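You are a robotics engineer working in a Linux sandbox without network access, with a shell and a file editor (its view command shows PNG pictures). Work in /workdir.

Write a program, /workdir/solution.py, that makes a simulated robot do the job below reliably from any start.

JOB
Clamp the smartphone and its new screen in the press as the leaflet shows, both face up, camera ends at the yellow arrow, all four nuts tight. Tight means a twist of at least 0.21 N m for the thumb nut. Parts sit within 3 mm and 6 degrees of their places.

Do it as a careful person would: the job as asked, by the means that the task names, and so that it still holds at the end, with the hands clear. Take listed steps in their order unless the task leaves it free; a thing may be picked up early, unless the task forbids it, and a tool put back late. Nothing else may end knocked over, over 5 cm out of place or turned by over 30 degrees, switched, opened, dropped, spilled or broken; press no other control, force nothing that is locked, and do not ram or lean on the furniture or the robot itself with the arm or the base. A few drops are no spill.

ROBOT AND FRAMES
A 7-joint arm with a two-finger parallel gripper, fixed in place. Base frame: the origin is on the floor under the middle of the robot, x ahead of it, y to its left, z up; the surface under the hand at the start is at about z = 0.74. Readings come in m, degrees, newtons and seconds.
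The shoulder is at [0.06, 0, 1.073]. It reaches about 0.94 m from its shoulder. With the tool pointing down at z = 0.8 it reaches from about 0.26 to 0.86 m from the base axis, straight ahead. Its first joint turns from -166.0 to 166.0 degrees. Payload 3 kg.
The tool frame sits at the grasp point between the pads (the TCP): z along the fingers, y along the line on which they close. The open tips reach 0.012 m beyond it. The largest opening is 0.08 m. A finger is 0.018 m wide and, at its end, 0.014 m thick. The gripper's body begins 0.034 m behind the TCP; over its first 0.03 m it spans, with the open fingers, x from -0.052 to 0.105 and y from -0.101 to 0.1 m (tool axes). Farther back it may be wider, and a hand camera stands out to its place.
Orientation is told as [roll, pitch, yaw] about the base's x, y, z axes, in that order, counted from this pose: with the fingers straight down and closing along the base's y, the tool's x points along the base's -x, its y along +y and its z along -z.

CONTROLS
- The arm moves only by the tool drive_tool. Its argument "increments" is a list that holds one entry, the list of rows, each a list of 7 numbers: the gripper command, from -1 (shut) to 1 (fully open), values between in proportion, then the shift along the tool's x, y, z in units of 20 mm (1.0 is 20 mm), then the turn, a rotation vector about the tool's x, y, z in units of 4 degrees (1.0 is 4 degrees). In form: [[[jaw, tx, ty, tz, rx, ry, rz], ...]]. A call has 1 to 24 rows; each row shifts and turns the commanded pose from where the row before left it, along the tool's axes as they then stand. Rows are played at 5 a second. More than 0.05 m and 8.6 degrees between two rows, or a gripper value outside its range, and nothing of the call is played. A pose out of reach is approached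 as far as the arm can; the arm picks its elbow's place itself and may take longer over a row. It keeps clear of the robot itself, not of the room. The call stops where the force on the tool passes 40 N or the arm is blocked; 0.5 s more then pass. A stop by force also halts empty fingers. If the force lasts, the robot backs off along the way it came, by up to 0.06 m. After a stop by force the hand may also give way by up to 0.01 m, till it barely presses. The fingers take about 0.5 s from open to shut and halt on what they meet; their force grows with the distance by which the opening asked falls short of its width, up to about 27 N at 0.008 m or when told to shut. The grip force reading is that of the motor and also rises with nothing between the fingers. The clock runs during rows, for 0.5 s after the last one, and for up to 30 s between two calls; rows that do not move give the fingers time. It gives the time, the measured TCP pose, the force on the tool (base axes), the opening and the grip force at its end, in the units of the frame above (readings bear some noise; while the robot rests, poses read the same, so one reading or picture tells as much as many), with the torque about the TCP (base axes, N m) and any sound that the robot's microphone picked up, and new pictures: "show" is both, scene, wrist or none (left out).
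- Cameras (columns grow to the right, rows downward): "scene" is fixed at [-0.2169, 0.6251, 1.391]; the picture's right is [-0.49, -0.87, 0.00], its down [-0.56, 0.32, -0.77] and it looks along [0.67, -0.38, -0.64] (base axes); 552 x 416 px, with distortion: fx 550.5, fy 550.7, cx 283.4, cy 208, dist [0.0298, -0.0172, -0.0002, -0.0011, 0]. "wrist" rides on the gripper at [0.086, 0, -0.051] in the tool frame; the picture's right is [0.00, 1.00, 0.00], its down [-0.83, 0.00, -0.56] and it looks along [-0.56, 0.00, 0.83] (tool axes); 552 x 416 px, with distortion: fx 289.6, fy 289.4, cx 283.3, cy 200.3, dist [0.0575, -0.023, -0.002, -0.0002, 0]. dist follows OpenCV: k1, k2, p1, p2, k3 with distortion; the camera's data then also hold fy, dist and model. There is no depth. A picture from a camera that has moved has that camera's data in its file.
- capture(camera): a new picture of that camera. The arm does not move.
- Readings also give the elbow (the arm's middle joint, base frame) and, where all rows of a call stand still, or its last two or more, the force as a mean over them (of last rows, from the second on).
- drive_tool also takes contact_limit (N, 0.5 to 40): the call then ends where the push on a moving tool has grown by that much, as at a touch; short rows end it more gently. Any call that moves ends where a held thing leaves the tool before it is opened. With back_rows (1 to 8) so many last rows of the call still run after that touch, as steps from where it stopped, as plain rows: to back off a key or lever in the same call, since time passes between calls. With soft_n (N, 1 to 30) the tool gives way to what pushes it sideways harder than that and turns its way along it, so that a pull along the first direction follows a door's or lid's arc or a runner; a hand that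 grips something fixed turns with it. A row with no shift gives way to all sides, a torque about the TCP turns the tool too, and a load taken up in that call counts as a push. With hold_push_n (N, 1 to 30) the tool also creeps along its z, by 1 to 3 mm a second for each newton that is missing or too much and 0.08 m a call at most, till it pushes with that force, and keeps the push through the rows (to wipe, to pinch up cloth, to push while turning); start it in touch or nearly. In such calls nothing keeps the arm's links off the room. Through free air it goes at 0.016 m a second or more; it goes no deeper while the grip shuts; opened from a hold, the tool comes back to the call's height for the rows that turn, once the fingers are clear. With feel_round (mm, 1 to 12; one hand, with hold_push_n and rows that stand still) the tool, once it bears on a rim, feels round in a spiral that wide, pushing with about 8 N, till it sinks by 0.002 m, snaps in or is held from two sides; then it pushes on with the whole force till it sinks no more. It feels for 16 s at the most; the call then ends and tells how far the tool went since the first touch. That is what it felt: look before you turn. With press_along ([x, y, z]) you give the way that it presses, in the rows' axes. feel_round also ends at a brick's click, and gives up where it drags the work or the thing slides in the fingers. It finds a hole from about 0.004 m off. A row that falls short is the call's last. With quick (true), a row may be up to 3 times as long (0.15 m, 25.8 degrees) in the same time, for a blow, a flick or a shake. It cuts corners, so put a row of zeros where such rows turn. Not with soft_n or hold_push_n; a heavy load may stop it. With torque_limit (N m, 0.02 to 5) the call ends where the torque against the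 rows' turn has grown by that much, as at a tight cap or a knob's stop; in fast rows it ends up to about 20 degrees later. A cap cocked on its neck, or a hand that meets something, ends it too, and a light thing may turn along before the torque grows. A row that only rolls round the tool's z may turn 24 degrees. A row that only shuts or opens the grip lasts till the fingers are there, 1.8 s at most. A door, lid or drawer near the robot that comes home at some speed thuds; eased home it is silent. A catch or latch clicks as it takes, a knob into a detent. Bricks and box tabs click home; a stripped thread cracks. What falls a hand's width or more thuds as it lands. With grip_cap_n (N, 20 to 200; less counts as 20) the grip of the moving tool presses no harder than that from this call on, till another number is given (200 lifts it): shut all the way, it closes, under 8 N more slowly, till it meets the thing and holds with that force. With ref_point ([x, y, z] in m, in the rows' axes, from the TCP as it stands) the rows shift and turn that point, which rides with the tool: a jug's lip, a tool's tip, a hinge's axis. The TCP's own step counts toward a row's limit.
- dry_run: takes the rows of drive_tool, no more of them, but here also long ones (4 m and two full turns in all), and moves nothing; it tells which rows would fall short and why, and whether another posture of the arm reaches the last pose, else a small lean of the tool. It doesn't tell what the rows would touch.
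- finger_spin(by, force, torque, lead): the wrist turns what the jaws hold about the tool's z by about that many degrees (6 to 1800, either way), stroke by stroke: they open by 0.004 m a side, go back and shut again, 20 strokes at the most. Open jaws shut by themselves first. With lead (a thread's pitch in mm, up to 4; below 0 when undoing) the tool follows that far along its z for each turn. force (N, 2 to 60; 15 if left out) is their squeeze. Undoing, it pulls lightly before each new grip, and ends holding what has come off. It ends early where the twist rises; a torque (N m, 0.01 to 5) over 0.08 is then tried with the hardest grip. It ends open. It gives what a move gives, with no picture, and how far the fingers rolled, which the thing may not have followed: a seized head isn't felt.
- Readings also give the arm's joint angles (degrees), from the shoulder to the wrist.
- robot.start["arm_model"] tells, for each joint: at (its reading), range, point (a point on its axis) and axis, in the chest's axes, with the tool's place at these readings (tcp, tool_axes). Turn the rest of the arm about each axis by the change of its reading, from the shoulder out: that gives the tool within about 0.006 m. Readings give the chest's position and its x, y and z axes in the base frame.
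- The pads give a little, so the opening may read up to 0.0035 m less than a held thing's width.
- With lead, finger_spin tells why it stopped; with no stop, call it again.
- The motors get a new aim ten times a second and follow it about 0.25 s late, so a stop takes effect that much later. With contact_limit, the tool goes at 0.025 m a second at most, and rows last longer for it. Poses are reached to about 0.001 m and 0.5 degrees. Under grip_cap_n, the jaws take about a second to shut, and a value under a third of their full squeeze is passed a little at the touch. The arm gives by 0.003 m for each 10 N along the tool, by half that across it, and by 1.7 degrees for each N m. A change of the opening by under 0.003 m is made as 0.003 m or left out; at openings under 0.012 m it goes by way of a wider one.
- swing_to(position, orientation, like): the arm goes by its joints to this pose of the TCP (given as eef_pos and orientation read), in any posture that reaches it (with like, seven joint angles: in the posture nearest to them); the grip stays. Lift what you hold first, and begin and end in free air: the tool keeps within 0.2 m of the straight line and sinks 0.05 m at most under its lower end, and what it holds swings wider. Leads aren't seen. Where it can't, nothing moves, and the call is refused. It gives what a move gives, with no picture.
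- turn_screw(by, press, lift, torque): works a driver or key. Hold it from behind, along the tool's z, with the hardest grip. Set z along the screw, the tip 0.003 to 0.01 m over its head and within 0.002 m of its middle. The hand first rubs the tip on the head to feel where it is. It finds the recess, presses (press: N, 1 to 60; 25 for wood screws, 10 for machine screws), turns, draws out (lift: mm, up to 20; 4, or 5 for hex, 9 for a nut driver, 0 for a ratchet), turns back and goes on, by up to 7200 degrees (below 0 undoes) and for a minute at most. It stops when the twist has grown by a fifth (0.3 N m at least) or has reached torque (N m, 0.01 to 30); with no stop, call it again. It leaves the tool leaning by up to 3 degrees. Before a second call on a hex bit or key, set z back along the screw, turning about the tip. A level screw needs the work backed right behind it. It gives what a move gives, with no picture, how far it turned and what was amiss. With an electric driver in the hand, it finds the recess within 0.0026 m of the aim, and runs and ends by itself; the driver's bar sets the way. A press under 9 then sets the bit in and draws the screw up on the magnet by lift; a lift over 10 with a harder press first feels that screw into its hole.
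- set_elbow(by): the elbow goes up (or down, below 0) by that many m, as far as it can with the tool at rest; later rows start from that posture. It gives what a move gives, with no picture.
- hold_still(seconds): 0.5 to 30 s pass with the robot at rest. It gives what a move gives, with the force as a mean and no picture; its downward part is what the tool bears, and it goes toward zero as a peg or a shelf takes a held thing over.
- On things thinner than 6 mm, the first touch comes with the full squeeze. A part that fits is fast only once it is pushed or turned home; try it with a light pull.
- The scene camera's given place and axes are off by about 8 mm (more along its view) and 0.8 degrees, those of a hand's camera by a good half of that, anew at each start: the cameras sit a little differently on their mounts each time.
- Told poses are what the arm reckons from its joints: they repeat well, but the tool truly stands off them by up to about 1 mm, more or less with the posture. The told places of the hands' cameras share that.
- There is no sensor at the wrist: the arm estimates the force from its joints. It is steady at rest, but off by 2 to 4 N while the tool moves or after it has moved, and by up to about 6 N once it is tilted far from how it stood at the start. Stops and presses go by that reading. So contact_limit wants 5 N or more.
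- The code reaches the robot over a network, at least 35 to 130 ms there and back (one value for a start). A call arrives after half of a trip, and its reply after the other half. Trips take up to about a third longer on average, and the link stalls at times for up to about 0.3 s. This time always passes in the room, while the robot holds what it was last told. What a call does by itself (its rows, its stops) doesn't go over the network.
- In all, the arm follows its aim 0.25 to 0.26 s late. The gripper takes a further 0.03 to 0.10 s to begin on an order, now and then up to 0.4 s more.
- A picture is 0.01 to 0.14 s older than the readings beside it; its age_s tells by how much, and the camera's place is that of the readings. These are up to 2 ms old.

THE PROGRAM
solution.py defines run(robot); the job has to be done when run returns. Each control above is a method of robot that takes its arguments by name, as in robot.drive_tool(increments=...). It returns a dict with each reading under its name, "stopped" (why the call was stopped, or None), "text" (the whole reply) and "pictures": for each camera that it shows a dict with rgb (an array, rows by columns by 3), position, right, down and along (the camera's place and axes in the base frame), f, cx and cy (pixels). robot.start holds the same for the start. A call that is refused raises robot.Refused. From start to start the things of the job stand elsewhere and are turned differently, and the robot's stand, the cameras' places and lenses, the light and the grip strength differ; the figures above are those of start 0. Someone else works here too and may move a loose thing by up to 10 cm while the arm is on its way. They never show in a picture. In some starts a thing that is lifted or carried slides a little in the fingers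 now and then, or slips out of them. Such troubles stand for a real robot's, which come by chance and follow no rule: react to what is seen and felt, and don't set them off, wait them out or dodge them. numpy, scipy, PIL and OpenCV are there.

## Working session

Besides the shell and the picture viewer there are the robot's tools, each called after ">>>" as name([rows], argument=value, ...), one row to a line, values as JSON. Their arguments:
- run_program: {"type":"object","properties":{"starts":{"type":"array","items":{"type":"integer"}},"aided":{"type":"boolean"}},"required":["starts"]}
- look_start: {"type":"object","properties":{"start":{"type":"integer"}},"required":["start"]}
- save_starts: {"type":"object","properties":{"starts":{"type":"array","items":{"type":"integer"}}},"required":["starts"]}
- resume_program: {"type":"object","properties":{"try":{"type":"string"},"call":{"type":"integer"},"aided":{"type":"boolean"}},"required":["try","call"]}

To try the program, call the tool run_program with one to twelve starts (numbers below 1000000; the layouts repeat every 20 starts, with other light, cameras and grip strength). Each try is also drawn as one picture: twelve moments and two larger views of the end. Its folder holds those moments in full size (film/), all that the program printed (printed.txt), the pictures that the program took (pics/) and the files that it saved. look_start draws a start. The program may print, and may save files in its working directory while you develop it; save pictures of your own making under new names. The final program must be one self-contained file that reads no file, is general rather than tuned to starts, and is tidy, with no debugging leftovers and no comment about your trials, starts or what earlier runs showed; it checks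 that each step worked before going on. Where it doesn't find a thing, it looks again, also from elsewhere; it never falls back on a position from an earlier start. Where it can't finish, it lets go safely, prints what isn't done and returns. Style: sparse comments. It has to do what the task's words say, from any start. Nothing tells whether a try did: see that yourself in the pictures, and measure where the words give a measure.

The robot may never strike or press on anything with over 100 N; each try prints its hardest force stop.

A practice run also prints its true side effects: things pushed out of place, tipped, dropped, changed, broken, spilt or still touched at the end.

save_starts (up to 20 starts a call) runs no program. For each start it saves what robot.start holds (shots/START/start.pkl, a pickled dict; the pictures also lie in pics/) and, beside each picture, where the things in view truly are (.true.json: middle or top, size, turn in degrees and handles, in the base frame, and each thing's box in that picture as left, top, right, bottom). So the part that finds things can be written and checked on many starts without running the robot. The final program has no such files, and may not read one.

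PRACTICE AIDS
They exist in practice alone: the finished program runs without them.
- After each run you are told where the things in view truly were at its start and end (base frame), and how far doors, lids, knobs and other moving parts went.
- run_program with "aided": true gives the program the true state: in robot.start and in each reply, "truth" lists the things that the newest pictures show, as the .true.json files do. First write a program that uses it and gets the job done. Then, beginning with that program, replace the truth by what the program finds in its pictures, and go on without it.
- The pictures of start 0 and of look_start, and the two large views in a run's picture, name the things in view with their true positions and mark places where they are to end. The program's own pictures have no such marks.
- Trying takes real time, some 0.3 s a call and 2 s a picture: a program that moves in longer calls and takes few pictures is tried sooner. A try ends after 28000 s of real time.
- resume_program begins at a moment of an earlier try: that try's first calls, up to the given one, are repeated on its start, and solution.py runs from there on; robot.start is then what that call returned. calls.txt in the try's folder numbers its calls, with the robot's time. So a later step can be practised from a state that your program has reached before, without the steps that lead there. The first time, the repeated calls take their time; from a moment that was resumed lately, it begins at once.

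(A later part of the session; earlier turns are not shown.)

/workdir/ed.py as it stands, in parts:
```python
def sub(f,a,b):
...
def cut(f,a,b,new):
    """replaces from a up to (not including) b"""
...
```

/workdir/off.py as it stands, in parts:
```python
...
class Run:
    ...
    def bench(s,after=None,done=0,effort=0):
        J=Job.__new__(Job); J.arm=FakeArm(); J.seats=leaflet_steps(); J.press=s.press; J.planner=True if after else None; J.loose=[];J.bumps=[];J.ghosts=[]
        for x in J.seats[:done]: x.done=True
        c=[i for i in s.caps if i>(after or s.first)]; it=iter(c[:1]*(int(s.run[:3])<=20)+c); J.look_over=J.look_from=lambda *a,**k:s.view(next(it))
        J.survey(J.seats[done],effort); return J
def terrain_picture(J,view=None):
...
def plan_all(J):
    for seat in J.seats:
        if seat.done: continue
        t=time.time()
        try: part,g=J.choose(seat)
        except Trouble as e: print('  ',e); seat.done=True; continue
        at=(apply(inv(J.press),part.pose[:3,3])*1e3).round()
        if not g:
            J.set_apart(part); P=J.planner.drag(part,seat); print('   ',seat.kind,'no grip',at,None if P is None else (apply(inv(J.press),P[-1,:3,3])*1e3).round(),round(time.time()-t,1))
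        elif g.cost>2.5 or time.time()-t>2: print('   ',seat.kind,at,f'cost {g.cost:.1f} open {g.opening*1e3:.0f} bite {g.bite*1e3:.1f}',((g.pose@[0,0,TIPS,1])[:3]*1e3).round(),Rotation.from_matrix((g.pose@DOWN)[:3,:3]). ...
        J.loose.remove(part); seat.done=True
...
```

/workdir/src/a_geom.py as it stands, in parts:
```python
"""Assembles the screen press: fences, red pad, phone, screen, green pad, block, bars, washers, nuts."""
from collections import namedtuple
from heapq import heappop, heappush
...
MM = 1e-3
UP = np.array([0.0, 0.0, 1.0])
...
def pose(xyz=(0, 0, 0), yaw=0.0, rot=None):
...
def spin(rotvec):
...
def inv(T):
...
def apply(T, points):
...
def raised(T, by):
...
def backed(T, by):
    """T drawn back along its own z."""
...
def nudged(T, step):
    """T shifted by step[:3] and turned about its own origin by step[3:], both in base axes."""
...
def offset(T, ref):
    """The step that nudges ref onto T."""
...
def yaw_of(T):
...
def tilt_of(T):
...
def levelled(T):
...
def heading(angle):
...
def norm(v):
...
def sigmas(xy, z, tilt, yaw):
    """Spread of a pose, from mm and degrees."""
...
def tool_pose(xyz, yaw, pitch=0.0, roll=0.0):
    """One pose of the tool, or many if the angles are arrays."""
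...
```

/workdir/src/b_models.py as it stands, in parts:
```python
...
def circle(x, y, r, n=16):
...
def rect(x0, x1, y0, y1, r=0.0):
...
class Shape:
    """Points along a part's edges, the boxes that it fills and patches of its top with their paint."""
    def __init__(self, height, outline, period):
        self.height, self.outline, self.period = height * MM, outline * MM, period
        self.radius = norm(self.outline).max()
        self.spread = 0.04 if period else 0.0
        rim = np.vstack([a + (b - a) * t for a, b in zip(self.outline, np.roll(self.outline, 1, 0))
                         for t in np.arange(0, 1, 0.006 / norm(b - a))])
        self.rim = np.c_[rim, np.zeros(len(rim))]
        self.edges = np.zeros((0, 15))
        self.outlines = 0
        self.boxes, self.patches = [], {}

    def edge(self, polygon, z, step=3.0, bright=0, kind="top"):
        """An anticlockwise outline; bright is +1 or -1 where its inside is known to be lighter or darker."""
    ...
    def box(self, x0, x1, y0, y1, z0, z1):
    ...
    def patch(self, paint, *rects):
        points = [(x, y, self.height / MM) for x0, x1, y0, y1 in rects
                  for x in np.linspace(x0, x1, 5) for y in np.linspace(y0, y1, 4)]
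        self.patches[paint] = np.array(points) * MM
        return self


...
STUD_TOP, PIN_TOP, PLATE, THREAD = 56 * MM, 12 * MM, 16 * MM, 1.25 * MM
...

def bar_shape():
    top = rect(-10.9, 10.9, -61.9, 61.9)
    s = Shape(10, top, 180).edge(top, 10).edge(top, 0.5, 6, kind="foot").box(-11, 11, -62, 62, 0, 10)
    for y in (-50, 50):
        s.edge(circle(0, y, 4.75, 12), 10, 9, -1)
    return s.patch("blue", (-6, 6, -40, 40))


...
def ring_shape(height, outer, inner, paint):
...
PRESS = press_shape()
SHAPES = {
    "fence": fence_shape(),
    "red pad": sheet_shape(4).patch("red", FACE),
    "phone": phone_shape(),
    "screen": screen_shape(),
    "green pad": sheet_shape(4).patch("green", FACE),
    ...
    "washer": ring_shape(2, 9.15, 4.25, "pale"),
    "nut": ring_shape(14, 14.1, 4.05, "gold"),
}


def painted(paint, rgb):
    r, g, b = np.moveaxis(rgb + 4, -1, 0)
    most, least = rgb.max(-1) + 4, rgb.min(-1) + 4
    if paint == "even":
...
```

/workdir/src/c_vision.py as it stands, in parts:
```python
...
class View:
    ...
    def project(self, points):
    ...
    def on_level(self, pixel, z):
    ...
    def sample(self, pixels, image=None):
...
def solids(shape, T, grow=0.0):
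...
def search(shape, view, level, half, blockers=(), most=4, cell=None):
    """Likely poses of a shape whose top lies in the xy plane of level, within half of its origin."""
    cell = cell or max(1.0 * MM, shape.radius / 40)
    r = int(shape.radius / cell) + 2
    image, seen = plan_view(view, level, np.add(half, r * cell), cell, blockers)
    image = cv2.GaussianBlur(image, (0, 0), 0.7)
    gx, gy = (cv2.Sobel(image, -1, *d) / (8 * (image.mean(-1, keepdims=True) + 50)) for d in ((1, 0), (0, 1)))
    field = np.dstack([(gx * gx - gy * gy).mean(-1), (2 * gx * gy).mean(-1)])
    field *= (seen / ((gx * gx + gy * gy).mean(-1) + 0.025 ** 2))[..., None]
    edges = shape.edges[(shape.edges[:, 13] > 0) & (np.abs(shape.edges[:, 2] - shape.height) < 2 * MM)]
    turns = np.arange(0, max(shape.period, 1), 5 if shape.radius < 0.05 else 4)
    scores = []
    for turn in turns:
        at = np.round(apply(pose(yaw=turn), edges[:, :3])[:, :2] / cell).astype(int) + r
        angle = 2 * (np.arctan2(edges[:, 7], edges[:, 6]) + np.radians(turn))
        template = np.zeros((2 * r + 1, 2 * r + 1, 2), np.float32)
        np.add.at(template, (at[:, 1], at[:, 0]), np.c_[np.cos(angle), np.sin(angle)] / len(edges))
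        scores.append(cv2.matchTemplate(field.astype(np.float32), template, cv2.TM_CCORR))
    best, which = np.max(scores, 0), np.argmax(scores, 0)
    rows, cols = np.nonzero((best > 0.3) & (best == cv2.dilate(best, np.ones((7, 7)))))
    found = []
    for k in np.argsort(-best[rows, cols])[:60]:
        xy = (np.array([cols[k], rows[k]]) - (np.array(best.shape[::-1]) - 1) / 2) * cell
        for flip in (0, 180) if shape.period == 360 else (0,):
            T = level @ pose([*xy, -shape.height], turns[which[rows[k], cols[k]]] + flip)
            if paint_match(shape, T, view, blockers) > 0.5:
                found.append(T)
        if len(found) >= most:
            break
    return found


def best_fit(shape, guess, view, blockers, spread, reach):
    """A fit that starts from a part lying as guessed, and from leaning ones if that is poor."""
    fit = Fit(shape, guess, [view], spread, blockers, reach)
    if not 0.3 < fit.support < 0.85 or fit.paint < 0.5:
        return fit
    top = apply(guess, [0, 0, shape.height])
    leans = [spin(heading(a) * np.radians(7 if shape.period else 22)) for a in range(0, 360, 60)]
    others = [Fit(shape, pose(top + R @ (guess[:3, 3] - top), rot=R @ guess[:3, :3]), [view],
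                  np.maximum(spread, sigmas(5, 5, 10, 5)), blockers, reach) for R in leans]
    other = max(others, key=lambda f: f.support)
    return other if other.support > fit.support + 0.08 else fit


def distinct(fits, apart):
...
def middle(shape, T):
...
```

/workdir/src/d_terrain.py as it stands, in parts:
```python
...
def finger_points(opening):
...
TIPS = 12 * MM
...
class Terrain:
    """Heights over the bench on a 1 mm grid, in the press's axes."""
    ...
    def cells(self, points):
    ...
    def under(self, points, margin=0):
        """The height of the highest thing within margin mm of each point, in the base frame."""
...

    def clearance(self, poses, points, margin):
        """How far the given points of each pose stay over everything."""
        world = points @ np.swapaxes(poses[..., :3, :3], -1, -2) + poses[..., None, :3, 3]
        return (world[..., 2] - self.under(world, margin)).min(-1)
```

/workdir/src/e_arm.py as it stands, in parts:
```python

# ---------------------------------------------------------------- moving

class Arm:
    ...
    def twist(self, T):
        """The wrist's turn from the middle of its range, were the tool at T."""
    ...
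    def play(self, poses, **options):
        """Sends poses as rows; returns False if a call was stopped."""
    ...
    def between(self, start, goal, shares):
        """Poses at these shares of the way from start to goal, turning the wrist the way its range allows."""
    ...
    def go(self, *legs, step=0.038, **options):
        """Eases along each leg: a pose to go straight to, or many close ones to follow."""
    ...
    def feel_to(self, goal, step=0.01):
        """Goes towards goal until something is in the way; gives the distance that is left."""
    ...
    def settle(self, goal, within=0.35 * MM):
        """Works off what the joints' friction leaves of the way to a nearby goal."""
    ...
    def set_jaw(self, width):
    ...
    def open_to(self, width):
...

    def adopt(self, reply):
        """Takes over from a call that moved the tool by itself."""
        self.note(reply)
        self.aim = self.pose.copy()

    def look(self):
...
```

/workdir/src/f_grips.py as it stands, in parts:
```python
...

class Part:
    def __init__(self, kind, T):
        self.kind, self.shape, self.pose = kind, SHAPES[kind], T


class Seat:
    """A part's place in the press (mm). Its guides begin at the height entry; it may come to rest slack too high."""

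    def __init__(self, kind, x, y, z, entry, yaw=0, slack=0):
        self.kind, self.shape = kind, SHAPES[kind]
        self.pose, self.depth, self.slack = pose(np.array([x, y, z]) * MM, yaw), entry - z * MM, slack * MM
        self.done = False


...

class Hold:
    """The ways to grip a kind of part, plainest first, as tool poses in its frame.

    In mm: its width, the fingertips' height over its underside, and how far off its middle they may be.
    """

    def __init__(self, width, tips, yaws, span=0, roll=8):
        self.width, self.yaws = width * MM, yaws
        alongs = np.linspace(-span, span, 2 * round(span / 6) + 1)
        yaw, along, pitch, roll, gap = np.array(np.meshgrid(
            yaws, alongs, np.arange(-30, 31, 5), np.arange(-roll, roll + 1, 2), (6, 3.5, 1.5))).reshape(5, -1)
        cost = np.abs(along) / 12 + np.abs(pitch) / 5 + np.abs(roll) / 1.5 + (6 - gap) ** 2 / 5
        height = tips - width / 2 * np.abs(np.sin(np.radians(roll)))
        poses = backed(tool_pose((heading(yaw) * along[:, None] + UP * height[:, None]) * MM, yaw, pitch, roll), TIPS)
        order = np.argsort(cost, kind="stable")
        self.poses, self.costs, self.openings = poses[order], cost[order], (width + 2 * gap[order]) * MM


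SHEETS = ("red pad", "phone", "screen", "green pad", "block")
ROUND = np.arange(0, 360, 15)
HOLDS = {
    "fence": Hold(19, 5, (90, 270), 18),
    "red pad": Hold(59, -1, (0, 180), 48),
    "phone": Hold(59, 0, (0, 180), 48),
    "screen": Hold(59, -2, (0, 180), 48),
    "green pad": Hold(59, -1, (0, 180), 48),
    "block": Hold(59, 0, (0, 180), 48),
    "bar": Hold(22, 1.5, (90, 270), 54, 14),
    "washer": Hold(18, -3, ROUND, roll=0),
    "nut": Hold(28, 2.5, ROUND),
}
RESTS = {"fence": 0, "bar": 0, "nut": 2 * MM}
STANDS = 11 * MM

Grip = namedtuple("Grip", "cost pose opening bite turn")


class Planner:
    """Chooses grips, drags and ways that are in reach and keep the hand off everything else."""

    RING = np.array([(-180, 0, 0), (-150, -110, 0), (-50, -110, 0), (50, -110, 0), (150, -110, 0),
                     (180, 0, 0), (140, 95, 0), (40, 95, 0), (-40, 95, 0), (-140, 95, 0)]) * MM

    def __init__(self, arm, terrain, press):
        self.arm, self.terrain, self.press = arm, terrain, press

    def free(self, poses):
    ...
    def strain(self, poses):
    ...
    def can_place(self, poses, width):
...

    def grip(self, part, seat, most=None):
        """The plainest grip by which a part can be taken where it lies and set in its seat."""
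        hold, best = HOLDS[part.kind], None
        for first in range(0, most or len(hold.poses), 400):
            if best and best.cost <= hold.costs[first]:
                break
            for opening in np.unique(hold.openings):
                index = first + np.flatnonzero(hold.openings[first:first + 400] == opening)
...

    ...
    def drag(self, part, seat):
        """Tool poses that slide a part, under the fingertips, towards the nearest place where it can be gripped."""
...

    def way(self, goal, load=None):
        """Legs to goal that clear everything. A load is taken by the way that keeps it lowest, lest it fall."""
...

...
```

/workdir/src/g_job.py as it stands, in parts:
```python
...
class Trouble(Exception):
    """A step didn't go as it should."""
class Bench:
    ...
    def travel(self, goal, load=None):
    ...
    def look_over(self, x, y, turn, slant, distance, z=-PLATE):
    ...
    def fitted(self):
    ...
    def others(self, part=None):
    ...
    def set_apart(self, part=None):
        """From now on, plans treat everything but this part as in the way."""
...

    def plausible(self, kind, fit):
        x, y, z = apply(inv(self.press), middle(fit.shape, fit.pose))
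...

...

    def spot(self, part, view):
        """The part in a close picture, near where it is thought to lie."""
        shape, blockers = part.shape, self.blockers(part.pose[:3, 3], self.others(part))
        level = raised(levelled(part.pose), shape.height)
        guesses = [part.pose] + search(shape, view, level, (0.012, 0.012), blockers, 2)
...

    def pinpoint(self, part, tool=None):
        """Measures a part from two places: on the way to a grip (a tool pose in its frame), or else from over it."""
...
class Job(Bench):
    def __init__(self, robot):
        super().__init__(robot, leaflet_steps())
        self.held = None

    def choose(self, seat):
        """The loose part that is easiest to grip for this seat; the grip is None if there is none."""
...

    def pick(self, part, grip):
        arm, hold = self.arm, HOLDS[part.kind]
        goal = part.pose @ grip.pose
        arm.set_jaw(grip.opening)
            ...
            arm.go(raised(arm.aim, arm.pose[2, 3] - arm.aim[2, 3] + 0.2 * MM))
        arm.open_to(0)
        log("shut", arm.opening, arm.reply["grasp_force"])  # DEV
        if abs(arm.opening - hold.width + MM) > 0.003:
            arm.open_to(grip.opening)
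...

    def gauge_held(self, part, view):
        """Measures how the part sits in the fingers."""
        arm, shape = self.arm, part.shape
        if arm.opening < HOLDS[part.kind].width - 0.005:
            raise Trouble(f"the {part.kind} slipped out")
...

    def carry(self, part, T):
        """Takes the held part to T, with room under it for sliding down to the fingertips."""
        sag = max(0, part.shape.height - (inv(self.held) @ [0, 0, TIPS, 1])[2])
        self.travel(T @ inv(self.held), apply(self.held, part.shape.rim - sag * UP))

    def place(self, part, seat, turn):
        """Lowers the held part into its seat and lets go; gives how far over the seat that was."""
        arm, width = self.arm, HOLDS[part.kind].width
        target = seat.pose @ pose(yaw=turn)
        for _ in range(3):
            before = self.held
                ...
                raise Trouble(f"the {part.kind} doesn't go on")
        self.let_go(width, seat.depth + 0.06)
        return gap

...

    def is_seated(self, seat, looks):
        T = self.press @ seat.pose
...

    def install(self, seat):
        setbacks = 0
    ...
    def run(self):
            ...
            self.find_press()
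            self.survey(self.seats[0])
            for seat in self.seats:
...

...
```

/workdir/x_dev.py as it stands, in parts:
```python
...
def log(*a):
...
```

```bash
cd /workdir && python3 - <<'E'
from ed import *
# ---- shapes
sub('b_models.py','''        self.height, self.outline, self.period = height * MM, outline * MM, period
''','''        self.height, self.outline, self.period = height * MM, outline * MM, period
        self.face = self.height
''')
sub('b_models.py','        self.spread = 0.04 if period else 0.0\n','')
sub('b_models.py','points = [(x, y, self.height / MM) for','points = [(x, y, self.face / MM) for')
sub('b_models.py','''def bar_shape():''','''def fallen_fence_shape(ears_up):
    outline, ears = rect(-10, 10, -38.1, 38.1), [rect(-10, 10, y, y + 6) for y in (-38.1, 32.1)]
    s = Shape(31.3, outline, 180).box(-10, 10, -38, -32, 0, 31.3).box(-10, 10, 32, 38, 0, 31.3)
    if ears_up:
        s.face = 17 * MM
        s.edge(outline, 17, 2.6).edge(outline, 0.3, 5, kind="foot").box(-10, 10, -38, 38, 0, 17)
    else:
        s.edge(outline, 31.3, 2.6).box(-10, 10, -38, 38, 14.3, 31.3).edge(rect(-10, 10, -30, 30), 14.5, 5, kind="foot")
    for ear in ears:
        s.edge(ear, 31.3, 2.6) if ears_up else s.edge(ear, 0.3, 3, kind="foot")
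    return s.patch("pale", (-6, 6, -22, 22))


def fallen_bar_shape():
    top = rect(-5, 5, -61.9, 61.9)
    s = Shape(22, top, 180).edge(top, 21.9).edge(top, 0.5, 6, kind="foot").box(-5, 5, -62, 62, 0, 22)
    return s.patch("blue", (-2, 2, -55, 55))


def bar_shape():''')
sub('b_models.py','''    "nut": ring_shape(14, 14.1, 4.05, "gold"),
}
''','''    "nut": ring_shape(14, 14.1, 4.05, "gold"),
    "fence on its ears": fallen_fence_shape(False),
    "fence on its back": fallen_fence_shape(True),
    "bar on its edge": fallen_bar_shape(),
}
KINDS = {shape: kind for kind, shape in SHAPES.items()}
''')
sub('c_vision.py','np.abs(shape.edges[:, 2] - shape.height) < 2 * MM','np.abs(shape.edges[:, 2] - shape.face) < 2 * MM')
sub('c_vision.py','level @ pose([*xy, -shape.height]','level @ pose([*xy, -shape.face]')
sub('c_vision.py','top = apply(guess, [0, 0, shape.height])','top = apply(guess, [0, 0, shape.face])')
# ---- terrain
sub('d_terrain.py','''    def clearance(self''','''    def bare_spots(self, count=4):
        """Points of the bench's top with the most room round them, those near the press first."""
        room = cv2.distanceTransform((self.top & (self.heights == 0)).astype(np.uint8), cv2.DIST_L2, 3)
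        room = np.minimum(room, 60) - np.abs(np.arange(room.shape[1]) - self.HALF[0]) / 25
        for _ in range(count):
            at = cv2.minMaxLoc(room)[3]
            cv2.circle(room, at, 40, -np.inf, -1)
            yield apply(self.frame, [*(at - self.HALF) * MM, 0])

    def clearance(self''')
# ---- planner
cut('f_grips.py','class Part:','class Seat:','''class Part:
    def __init__(self, kind, T):
        self.kind, self.shape, self.pose = kind, SHAPES[kind], T
        self.name = kind.split(" on ")[0]


''')
cut('f_grips.py','class Hold:','class Planner:','''class Hold:
    """The ways to grip a kind of part, plainest first, as tool poses in its frame.

    In mm: its width, the fingertips' heights over its underside, and how far off its middle they may be.
    """

    def __init__(self, width, tips, yaws, span=0, roll=8, pitches=range(-30, 31, 5), gaps=(6, 3.5, 1.5)):
        self.width, self.yaws, self.tips = width * MM, yaws, tips[0] * MM
        alongs = np.linspace(-span, span, 2 * round(span / 6) + 1)
        options = np.meshgrid(yaws, alongs, pitches, np.arange(-roll, roll + 1, 2), gaps, tips)
        yaw, along, pitch, roll, gap, tip = np.reshape(options, (6, -1))
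        cost = np.abs(along) / 12 + np.abs(pitch) / 5 + np.abs(roll) / 1.5 + (6 - gap) ** 2 / 5 + (tip - tips[0]) / 3
        height = tip - width / 2 * np.abs(np.sin(np.radians(roll)))
        poses = backed(tool_pose((heading(yaw) * along[:, None] + UP * height[:, None]) * MM, yaw, pitch, roll), TIPS)
        order = np.argsort(cost, kind="stable")
        self.poses, self.costs, self.openings = poses[order], cost[order], (width + 2 * gap[order]) * MM


SHEETS = ("red pad", "phone", "screen", "green pad", "block")
ROUND = np.arange(0, 360, 15)
HOLDS = {
    "fence": Hold(19, (5, 12), (90, 270), 18),
    "red pad": Hold(59, (-1,), (0, 180), 48),
    "phone": Hold(59, (0,), (0, 180), 48),
    "screen": Hold(59, (-2,), (0, 180), 48),
    "green pad": Hold(59, (-1,), (0, 180), 48),
    "block": Hold(59, (0,), (0, 180), 48),
    "bar": Hold(22, (1.5,), (90, 270), 54, 14),
    "washer": Hold(18, (-3,), ROUND, roll=0),
    "nut": Hold(28, (2.5,), ROUND),
    "fence on its ears": Hold(20, (17, 24), (90, 270), 30),
    "fence on its back": Hold(20, (4, 10), (90, 270), 30),
    "bar on its edge": Hold(10, (12,), (90, 270), 48),
}
# How a fallen part is held to turn it over, and by how many degrees about its length it is turned before it is let go.
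BY_ITS_ENDS = Hold(76, (10,), (0, 180), roll=0, pitches=range(-50, 51, 5), gaps=(2,))
RIGHTING = {"fence on its ears": (BY_ITS_ENDS, 65), "fence on its back": (BY_ITS_ENDS, 65),
            "bar on its edge": (HOLDS["bar on its edge"], 35)}
RESTS = {**dict.fromkeys((*SHEETS, "washer"), 11 * MM), "nut": 2 * MM}

Grip = namedtuple("Grip", "cost pose width opening bite target")


''')
cut('f_grips.py','    def grip(self, part, seat','    def way(self','''    def plan(self, part, seat, rests, most=None):
        """A grip that takes a part to its seat; failing a good one, to a place from where that will go better."""
        hold = HOLDS[part.kind]
        if part.kind in RIGHTING:
            spots = self.spots(part.shape)
            return self.righting(part, spots, most) or self.grip(
                part, hold, [T for T in spots if self.righting(Part(part.kind, T), [T])], most)
        direct = self.grip(part, hold, [self.press @ seat.pose], most)
        if direct and direct.cost < 8:
            return direct
        relay = self.grip(part, hold, rests if part.kind in SHEETS else self.spots(part.shape), most)
        return relay if relay and (not direct or relay.cost + 4 < direct.cost) else direct

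    def spots(self, shape):
        places = [pose(xyz, yaw_of(self.press) + yaw) for xyz in self.terrain.bare_spots() for yaw in (0, 45, 90, 135)]
        return [T for T in places if self.terrain.clearance(T, shape.rim, 20) > -MM]

    def righting(self, part, spots, most=None):
        hold, angle = RIGHTING[part.kind]
        turned = pose(rot=spin([0, np.radians(angle), 0]))
        turned[:3, 3] = -apply(turned, middle(part.shape, np.eye(4))) * [1, 0, 0] - UP * apply(turned, part.shape.rim)[:, 2].min()
        grips = (self.grip(part, hold, [raised(T @ flip @ turned, rise) for T in spots for flip in (pose(), pose(yaw=180))], most)
                 for rise in (0, 0.01, 0.02))
        return next(filter(None, grips), None)

    def grip(self, part, hold, targets, most=None):
        """The plainest grip by which a part can be taken where it lies and set down at one of the targets."""
        best = None
        targets = [T @ pose(yaw=turn) for T in targets for turn in range(0, 360, part.shape.period or 30)]
        for first in range(0, most or len(hold.poses), 400) if targets else ():
            if best and best.cost <= hold.costs[first]:
                break
            for opening in np.unique(hold.openings):
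                index = first + np.flatnonzero(hold.openings[first:first + 400] == opening)
                best = min(filter(None, [best, *self.grips(part, hold, targets, index, opening)]), key=lambda g: g.cost, default=None)
        return best

    def grips(self, part, hold, targets, index, opening):
        shape, arm = part.shape, self.arm
        at = part.pose @ hold.poses[index]
        fingers = np.vstack([finger_points(opening), finger_points(hold.width - MM)])
        lift = np.maximum(0, 0.6 * MM - self.terrain.clearance(at, fingers, 1))
        at = raised(at, lift)
        local = inv(part.pose) @ at
        bite = shape.face - (local[:, 2] @ [0, 0, TIPS, 1] + np.abs(local[:, 2, 1]) * hold.width / 2)
        cost = hold.costs[index] + lift / 0.002 + self.strain(at) + np.maximum(0, 3.5 - bite / MM) * 3
        keep = np.flatnonzero(bite > np.clip(0.4 * shape.face - MM, 0.3 * MM, 4 * MM))
        keep = keep[self.free(at[keep])]
        for back in (0.015, 0.035):
            near = backed(at[keep], back)
            keep = keep[self.free(near) & (self.terrain.clearance(near, fingers, 1) > 0)]
        for target in targets if len(keep) else ():
            to = target @ local[keep]
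            total = cost[keep] + self.strain(to) + np.abs(arm.twist(to) - arm.twist(at[keep])) / 200
            total += np.abs(arm.twist(at[keep]) - arm.twist(arm.aim)) / 300
            fine = np.flatnonzero(self.can_place(to, hold.width))
            if len(fine):
                k = fine[total[fine].argmin()]
                yield Grip(total[k], local[keep[k]], hold.width, opening, bite[keep[k]], target)

    def touches(self, part):
        """Tool poses that push a sheet by an edge, with the ways that they push, or that drag another part by its top."""
        shape, sheet = part.shape, part.kind in SHEETS
        yaws = (0, 90, 180, 270) if sheet else np.add(HOLDS[part.kind].yaws, 90)
        yaw, pitch, side = np.reshape(np.meshgrid(yaws, (0, -10, 10, -20, 20, -30, 30), (-1, 1) if sheet else 0), (3, -1))
        ways = heading(yaw) * side[:, None]
        tips = ways * ((ways @ shape.rim.T).min(1) - 0.009)[:, None]
        tips[:, 2] = (0 if sheet else shape.face) + 0.009 * np.abs(np.sin(np.radians(pitch))) + 1.5 * MM * sheet
        return backed(tool_pose(tips, yaw, pitch), TIPS), ways, np.abs(pitch) / 5

    def shove(self, part, seat):
        """Tool poses that slide a part towards the nearest place where it can be gripped."""
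        shape, terrain, start = part.shape, self.terrain, levelled(part.pose)
        touches, ways, costs = self.touches(part)
        firsts = touches.copy()
        firsts[:, :3, 3] -= 0.005 * ways
        fingers = finger_points(SPREAD * bool(shape.period))
        steps = [(i, j, 0) for i, j in product((-1, 0, 1), repeat=2)] + [(0, 0, -1), (0, 0, 1)] * bool(shape.period)
        queue, seen = [(0, (0, 0, 0), [], costs)], {(0, 0, 0)}
        while queue and len(seen) < 4000:
            length, node, path, costs = heappop(queue)
            T = start @ pose([node[0] / 100, node[1] / 100, 0], 10 * node[2])
            rim = apply(T, shape.rim)
            if path and not ((terrain.under(rim, 2) < T[2, 3] + 2.5 * MM) & terrain.top[terrain.cells(rim)]).all():
                continue
            poses = T @ (touches if path else firsts)
            costs = np.where(self.free(poses) & (terrain.clearance(poses, fingers, 1) > 0), costs, np.inf)
            if costs.min() == np.inf:
                continue
            if path and all(self.grip(Part(part.kind, nudged(T, share * offset(T, path[-1]))), HOLDS[part.kind],
                                      [T if part.kind in RIGHTING else self.press @ seat.pose], 800) for share in (0, -0.25, 0.25)):
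                k = (costs + self.strain(poses)).argmin()
                return np.array([start @ firsts[k], *((path + [T])[1:14] @ touches[k])])
            for step in steps:
                after, fits = tuple(np.add(node, step)), ~ways.any(1) | (norm(ways - step) < 0.1)
                if after not in seen and fits.any():
                    seen.add(after)
                    heappush(queue, (length + norm(step), after, path + [T], np.where(fits, costs, np.inf)))
        return None

''')
sub('f_grips.py','Grip = namedtuple','SPREAD = 0.03\n\nGrip = namedtuple')
sub('f_grips.py','"nut": 2 * MM}\n\nSPREAD','"nut": 2 * MM}\nSPREAD')
sub('f_grips.py','self.width, self.yaws, self.tips = width * MM, yaws, tips[0] * MM','self.width, self.yaws = width * MM, yaws')
sub('f_grips.py','Chooses grips, drags and ways','Chooses grips, shoves and ways')
# ---- bench
cut('g_job.py','    def plausible(self','    def spot(self','''    def plausible(self, fit):
        shape, local = fit.shape, inv(self.press) @ fit.pose
        x, y, z = middle(shape, local)
        within = -0.52 < x < 0.38 and -0.3 < y < 0.18 and z < 0.075
        if not (within and fit.good and fit.support > 0.65 and fit.shown > 0.6 and tilt_of(fit.pose) < 45):
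            return False
        corners = apply(local, np.c_[shape.outline, 0 * shape.outline[:, 0]])
        if (corners[:, 2] + PLATE * (np.abs(corners[:, :2]) > [0.108, 0.062]).any(1)).min() < -0.009 - 0.008 * (shape.radius < 0.02):
            return False
        taken = self.fitted() + self.ghosts * int(fit.support < 0.85)
        if any(p.shape is shape and norm(p.pose[:2, 3] - fit.pose[:2, 3]) < 0.012 for p in taken):
            return False
        view = fit.views[0]
        rgb = view.sample(view.project(apply(fit.pose, shape.rim * (1 + 0.014 / norm(shape.rim))[:, None])))
        return self.in_press(fit.pose) or (painted("wood", rgb) | painted("blue", rgb)).mean() > 0.3

    def in_press(self, T):
        return (np.abs(apply(inv(self.press), T[:3, 3])[:2]) < [0.135, 0.09]).all()

    def detect(self, kind, view, height, half):
        shape = SHAPES[kind]
        level = self.press @ pose([0, 0, height + shape.face])
        level[:3, 3] = view.on_level(view.centre, level[2, 3])
        blockers = solids(PRESS, self.press)
        fits = [best_fit(shape, T, view, blockers, sigmas(4, 4, 3, 4), 4) for T in search(shape, view, level, half, most=8)]
        return [fit for fit in fits if self.plausible(fit)]

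    def survey(self, name=None, effort=0):
        """Finds all loose parts anew. The named one may lie anywhere and anyhow; effort adds more looks for it."""
        turn = 90 + (0, 25, -25)[effort]
        wide = [self.look_over(x, 0, 90, 0, 0.5) for x in (-0.05, -0.18)]
        views = [self.look_over(x, -0.05, turn, 0, 0.36) for x in (-0.3, 0.17)]
        wanted = Counter(seat.kind for seat in self.seats if not seat.done)
        found = {kind: [fit for view in views for fit in self.detect(kind, view, RESTS.get(kind, 0) - PLATE, (0.3, 0.25))]
                 for kind in wanted}
        if name:
            looks = [(view, (0,), (0.3, 0.25)) for view in views]
            looks.append((self.look_over(0, 0, turn, 10 + 10 * effort, 0.26), np.arange(0, 0.07, 0.015), (0.15, 0.12)))
            for x, y in ((0.22, 0.03), (0.2, -0.15), (0, -0.15), (-0.25, -0.15), (-0.25, 0.03)) if effort else ():
                looks.append((self.look_over(x, y, turn, 15, 0.25), (0, 0.015), (0.2, 0.16)))
            for kind, (view, heights, half) in product((k for k in SHAPES if k.startswith(name)), looks):
                found[name] += [fit for height in heights for fit in self.detect(kind, view, height - PLATE, half)]
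        self.loose = []
        for kind, fits in found.items():
            fits = distinct(fits, 0.014)
            for fit in fits: log("found", KINDS[fit.shape], fit)  # DEV
            self.loose += [Part(KINDS[f.shape], levelled(f.pose) if tilt_of(f.pose) < 6 else f.pose) for f in fits[:wanted[kind]]]
        self.planner = Planner(self.arm, Terrain(self.press, wide + views, self.others()), self.press)
        return sum(part.name == name for part in self.loose) == wanted[name]

''')
sub('a_geom.py','from collections import namedtuple','from collections import Counter, namedtuple')
sub('g_job.py','level = raised(levelled(part.pose), shape.height)','level = part.pose @ pose([0, 0, shape.face])')
# ---- job
cut('g_job.py','        self.held = None\n\n    def choose','    def pick(self','''        self.held, self.width, self.rests = None, 0.0, []

    def choose(self, seat):
        """The loose part to take next, and its grip if it has one. What lies in the press has to go first."""
        options = []
        for part in [p for p in self.loose if p.name == seat.kind]:
            self.set_apart(part)
            options.append((part, self.planner.plan(part, seat, self.rests)))
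        if not options:
            raise Trouble(f"no {seat.kind} was found")
        return min(options, key=lambda o: (not self.in_press(o[0].pose), o[1].cost if o[1] else np.inf))

    def shove(self, part, seat):
        """Slides a part that can't be gripped where it lies: a sheet by its edge, others under the fingertips."""
        arm, poses = self.arm, self.planner.shove(part, seat)
        if poses is None:
            raise Trouble(f"the {part.name} lies where the hand can't get at it")
        log("shove", apply(inv(self.press), poses[[0, -1], :3, 3]).ravel() * 1e3, tilt_of(poses[0]))  # DEV
        pressing = part.kind not in SHEETS
        arm.set_jaw(SPREAD * bool(part.shape.period))
        self.set_apart()
        self.travel(raised(poses[0], 0.025))
        arm.settle(arm.aim, 0.5 * MM)
        arm.feel_to(raised(arm.aim, -0.025 - 2 * MM * pressing), 0.005)
        if arm.pose[2, 3] < poses[0, 2, 3] + 0.003:
            path = np.vstack([poses[[0, 0]], *(arm.between(a, b, [0.25, 0.5, 0.75, 1]) for a, b in zip(poses, poses[1:]))])
            path[:, :3, 3] += arm.aim[:3, 3] - poses[0, :3, 3]
            options = dict(hold_push_n=6, press_along=(-poses[0, 2, :3]).tolist()) if pressing else dict(contact_limit=10)
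            arm.play(path, **options)
            arm.adopt(arm.reply)
            moved = raised(arm.pose, poses[0, 2, 3] - arm.pose[2, 3]) @ inv(poses[0])
            part.pose = moved @ part.pose
        arm.go(raised(arm.aim, 0.04))

''')
sub('g_job.py','''        arm, hold = self.arm, HOLDS[part.kind]
        goal = part.pose @ grip.pose''','''        arm, goal, self.width = self.arm, part.pose @ grip.pose, grip.width''')
sub('g_job.py','''        arm.open_to(0)
        log("shut", arm.opening, arm.reply["grasp_force"])  # DEV
        if abs(arm.opening - hold.width + MM) > 0.003:''','''        arm.squeeze(grip.width)
        log("shut", arm.opening, arm.reply["grasp_force"], offset(arm.pose, goal) * 1e3)  # DEV
        if abs(arm.opening - grip.width + MM) > 0.003:''')
sub('e_arm.py','''    def adopt(self''','''    def squeeze(self, width):
        """Shuts the fingers on a thing of that width; the hand gives way if one of them catches."""
        before = self.pose
        self.set_jaw(width - 0.012)
        self.play([self.aim] * 4, soft_n=12)
        if norm(self.pose[:3, 3] - before[:3, 3]) > 0.002:
            self.aim = self.pose.copy()

    def adopt(self''')
sub('g_job.py','if arm.opening < HOLDS[part.kind].width - 0.005:','if arm.opening < self.width - 0.005:')
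sub('g_job.py','sag = max(0, part.shape.height - (inv','sag = max(0, part.shape.face - (inv')
sub('g_job.py','''    def place(self, part, seat, turn):''','''    def place(self, part, seat, target):''')
sub('g_job.py','''        arm, width = self.arm, HOLDS[part.kind].width
        target = seat.pose @ pose(yaw=turn)
''','''        arm, width, target = self.arm, self.width, inv(self.press) @ target
''')
cut('g_job.py','        self.let_go(width, seat.depth + 0.06)','    def is_seated','''        self.let_go(seat.depth + 0.06)
        return gap

    def let_go(self, rise):
        self.arm.open_to(self.width + 0.008)
        self.held = None
        self.arm.go(raised(self.arm.aim, rise))

    def set_down(self, part, T):
        self.carry(part, raised(T, 0.015))
        self.gauge_held(part, self.arm.look())
        self.arm.feel_to(raised(T @ inv(self.held), -MM), 0.004)
        self.let_go(0.05)

    def put_back(self, part):
        """Sets a part that is still in the fingers down where it was taken."""
        if self.arm.opening > self.width - 0.005:
            try:
                self.carry(part, raised(part.pose, 0.015))
                self.arm.feel_to(raised(self.arm.aim, -0.02), 0.004)
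            except Trouble:
                pass
        self.let_go(0.04)

''')
cut('g_job.py','    def install(self','    # -----------------------------------------------------------','''    def advance(self, part, grip, seat):
        """One move with a part. Gives how far over its seat it was let go, or None if it isn't there yet."""
        if norm(offset(part.pose, self.press @ seat.pose)[:3]) < 0.006 + seat.slack and self.is_seated(seat, (90,)):
            return 0.75 * seat.slack
        self.arm.set_jaw(max(HOLDS[part.kind].width + 0.012, 0.04))
        self.pinpoint(part, grip and grip.pose)
        grip = self.planner.plan(part, seat, self.rests)
        log("==", part.kind, grip and np.r_[grip.cost, grip.opening * 1e3, grip.bite * 1e3, tilt_of(grip.pose), grip.pose[:3, 3] * 1e3, apply(inv(self.press), grip.target[:3, 3]) * 1e3].round(1))  # DEV
        if not grip:
            return self.shove(part, seat)
        self.pick(part, grip)
        if part.kind in SHEETS and not self.in_press(part.pose) and tilt_of(part.pose) < 1 and grip.bite > 3.5 * MM:
            self.rests.append(part.pose)
        if norm(offset(grip.target, self.press @ seat.pose)[:3]) > MM:
            self.set_down(part, grip.target)
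            self.survey(seat.kind)
            return None
        gap = self.place(part, seat, grip.target)
        self.set_apart(part)
        if not self.is_seated(seat, (None, 90, 180)):
            raise Trouble(f"the {seat.kind} isn't in its place")
        return gap

    def install(self, seat):
        reason = "too many moves"
        for _ in range(12):
            part = None
            try:
                part, grip = self.choose(seat)
                gap = self.advance(part, grip, seat)
                if gap is not None:
                    seat.done = True
                    self.loose.remove(part)
                    self.set_apart()
                    return gap
            except (Trouble, self.robot.Refused) as trouble:
                log("TROUBLE", trouble)  # DEV
                reason = trouble
                if self.held is not None:
                    self.put_back(part)
                if not any(self.survey(seat.kind, effort) for effort in range(3)) and not part:
                    break
        raise Trouble(reason)

''')
sub('g_job.py','self.survey(self.seats[0])','self.survey()')
s=open('off.py').read()
s=s.replace("J.survey(J.seats[done],effort); return J","J.rests=[]; J.survey(J.seats[done].kind if after else None,effort); return J").replace("J.planner.drag(","J.planner.shove(")
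s=s.replace(",round(time.time()-t,1))\n        J.loose.remove(part)",",(apply(inv(J.press),g.target[:3,3])*1e3).round(),round(time.time()-t,1))\n        if seat.kind in SHEETS: J.rests.append(part.pose)\n        J.loose.remove(part)")
open('off.py','w').write(s)
E
./build.sh x_dev.py x_quick.py; python3 off.py 020_start55 020_start42 020_start49 021_start58 021_start59
```

```text
020_start55 17
    green pad [221.  75.  -5.] cost 8.5 open 71 bite 4.5 [-48.  -0.  -3.] [  5.  -4. 180.] [-226.   33.   -2.] 0.7
    bar no grip [ 47. 102. -15.] [-82.  86.   7.] 6.4
    nut [ 317. -129.  -14.] cost 4.1 open 40 bite 10.5 [-0.  0.  3.] [-15.   0.  -0.] [-38.  50.  37.] 0.2
    nut [350. -59. -16.] cost 5.0 open 40 bite 10.8 [-0. -0.  3.] [-20.   0.  -0.] [ 38. -50.  37.] 0.1
020_start42 17
    red pad no grip [-232.   82.   -5.] None 1.0
    bar [ 82.  82. -15.] cost 4.8 open 34 bite 8.5 [  0. -48.   1.] [ 0.  0. 90.] [-38.   0.  25.] 0.1
020_start49 17
    red pad no grip [-242.   88.   -5.] None 0.8
021_start58 17
    red pad [-215.   80.   -6.] cost 12.6 open 71 bite 1.5 [ 6.  0. -1.] [  0.  -6. 180.] [-0.  0.  0.] 0.4
    green pad no grip [235.  67.  -6.] None 0.9
    bar [   8. -111.  -16.] cost 4.8 open 34 bite 6.9 [ 0. -6.  2.] [ 0. -4. 90.] [38.  0. 25.] 0.1
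021_start59 17
    green pad [251.  79.  -5.] cost 15.9 open 71 bite 2.1 [-48.  -0.  -0.] [ 15.  -4. 180.] [-223.  -50.   -6.] 0.8
    bar [-27. -96. -15.] cost 3.0 open 34 bite 8.5 [ -0. -18.   1.] [ 5.  0. 90.] [38.  0. 25.] 0.0
```

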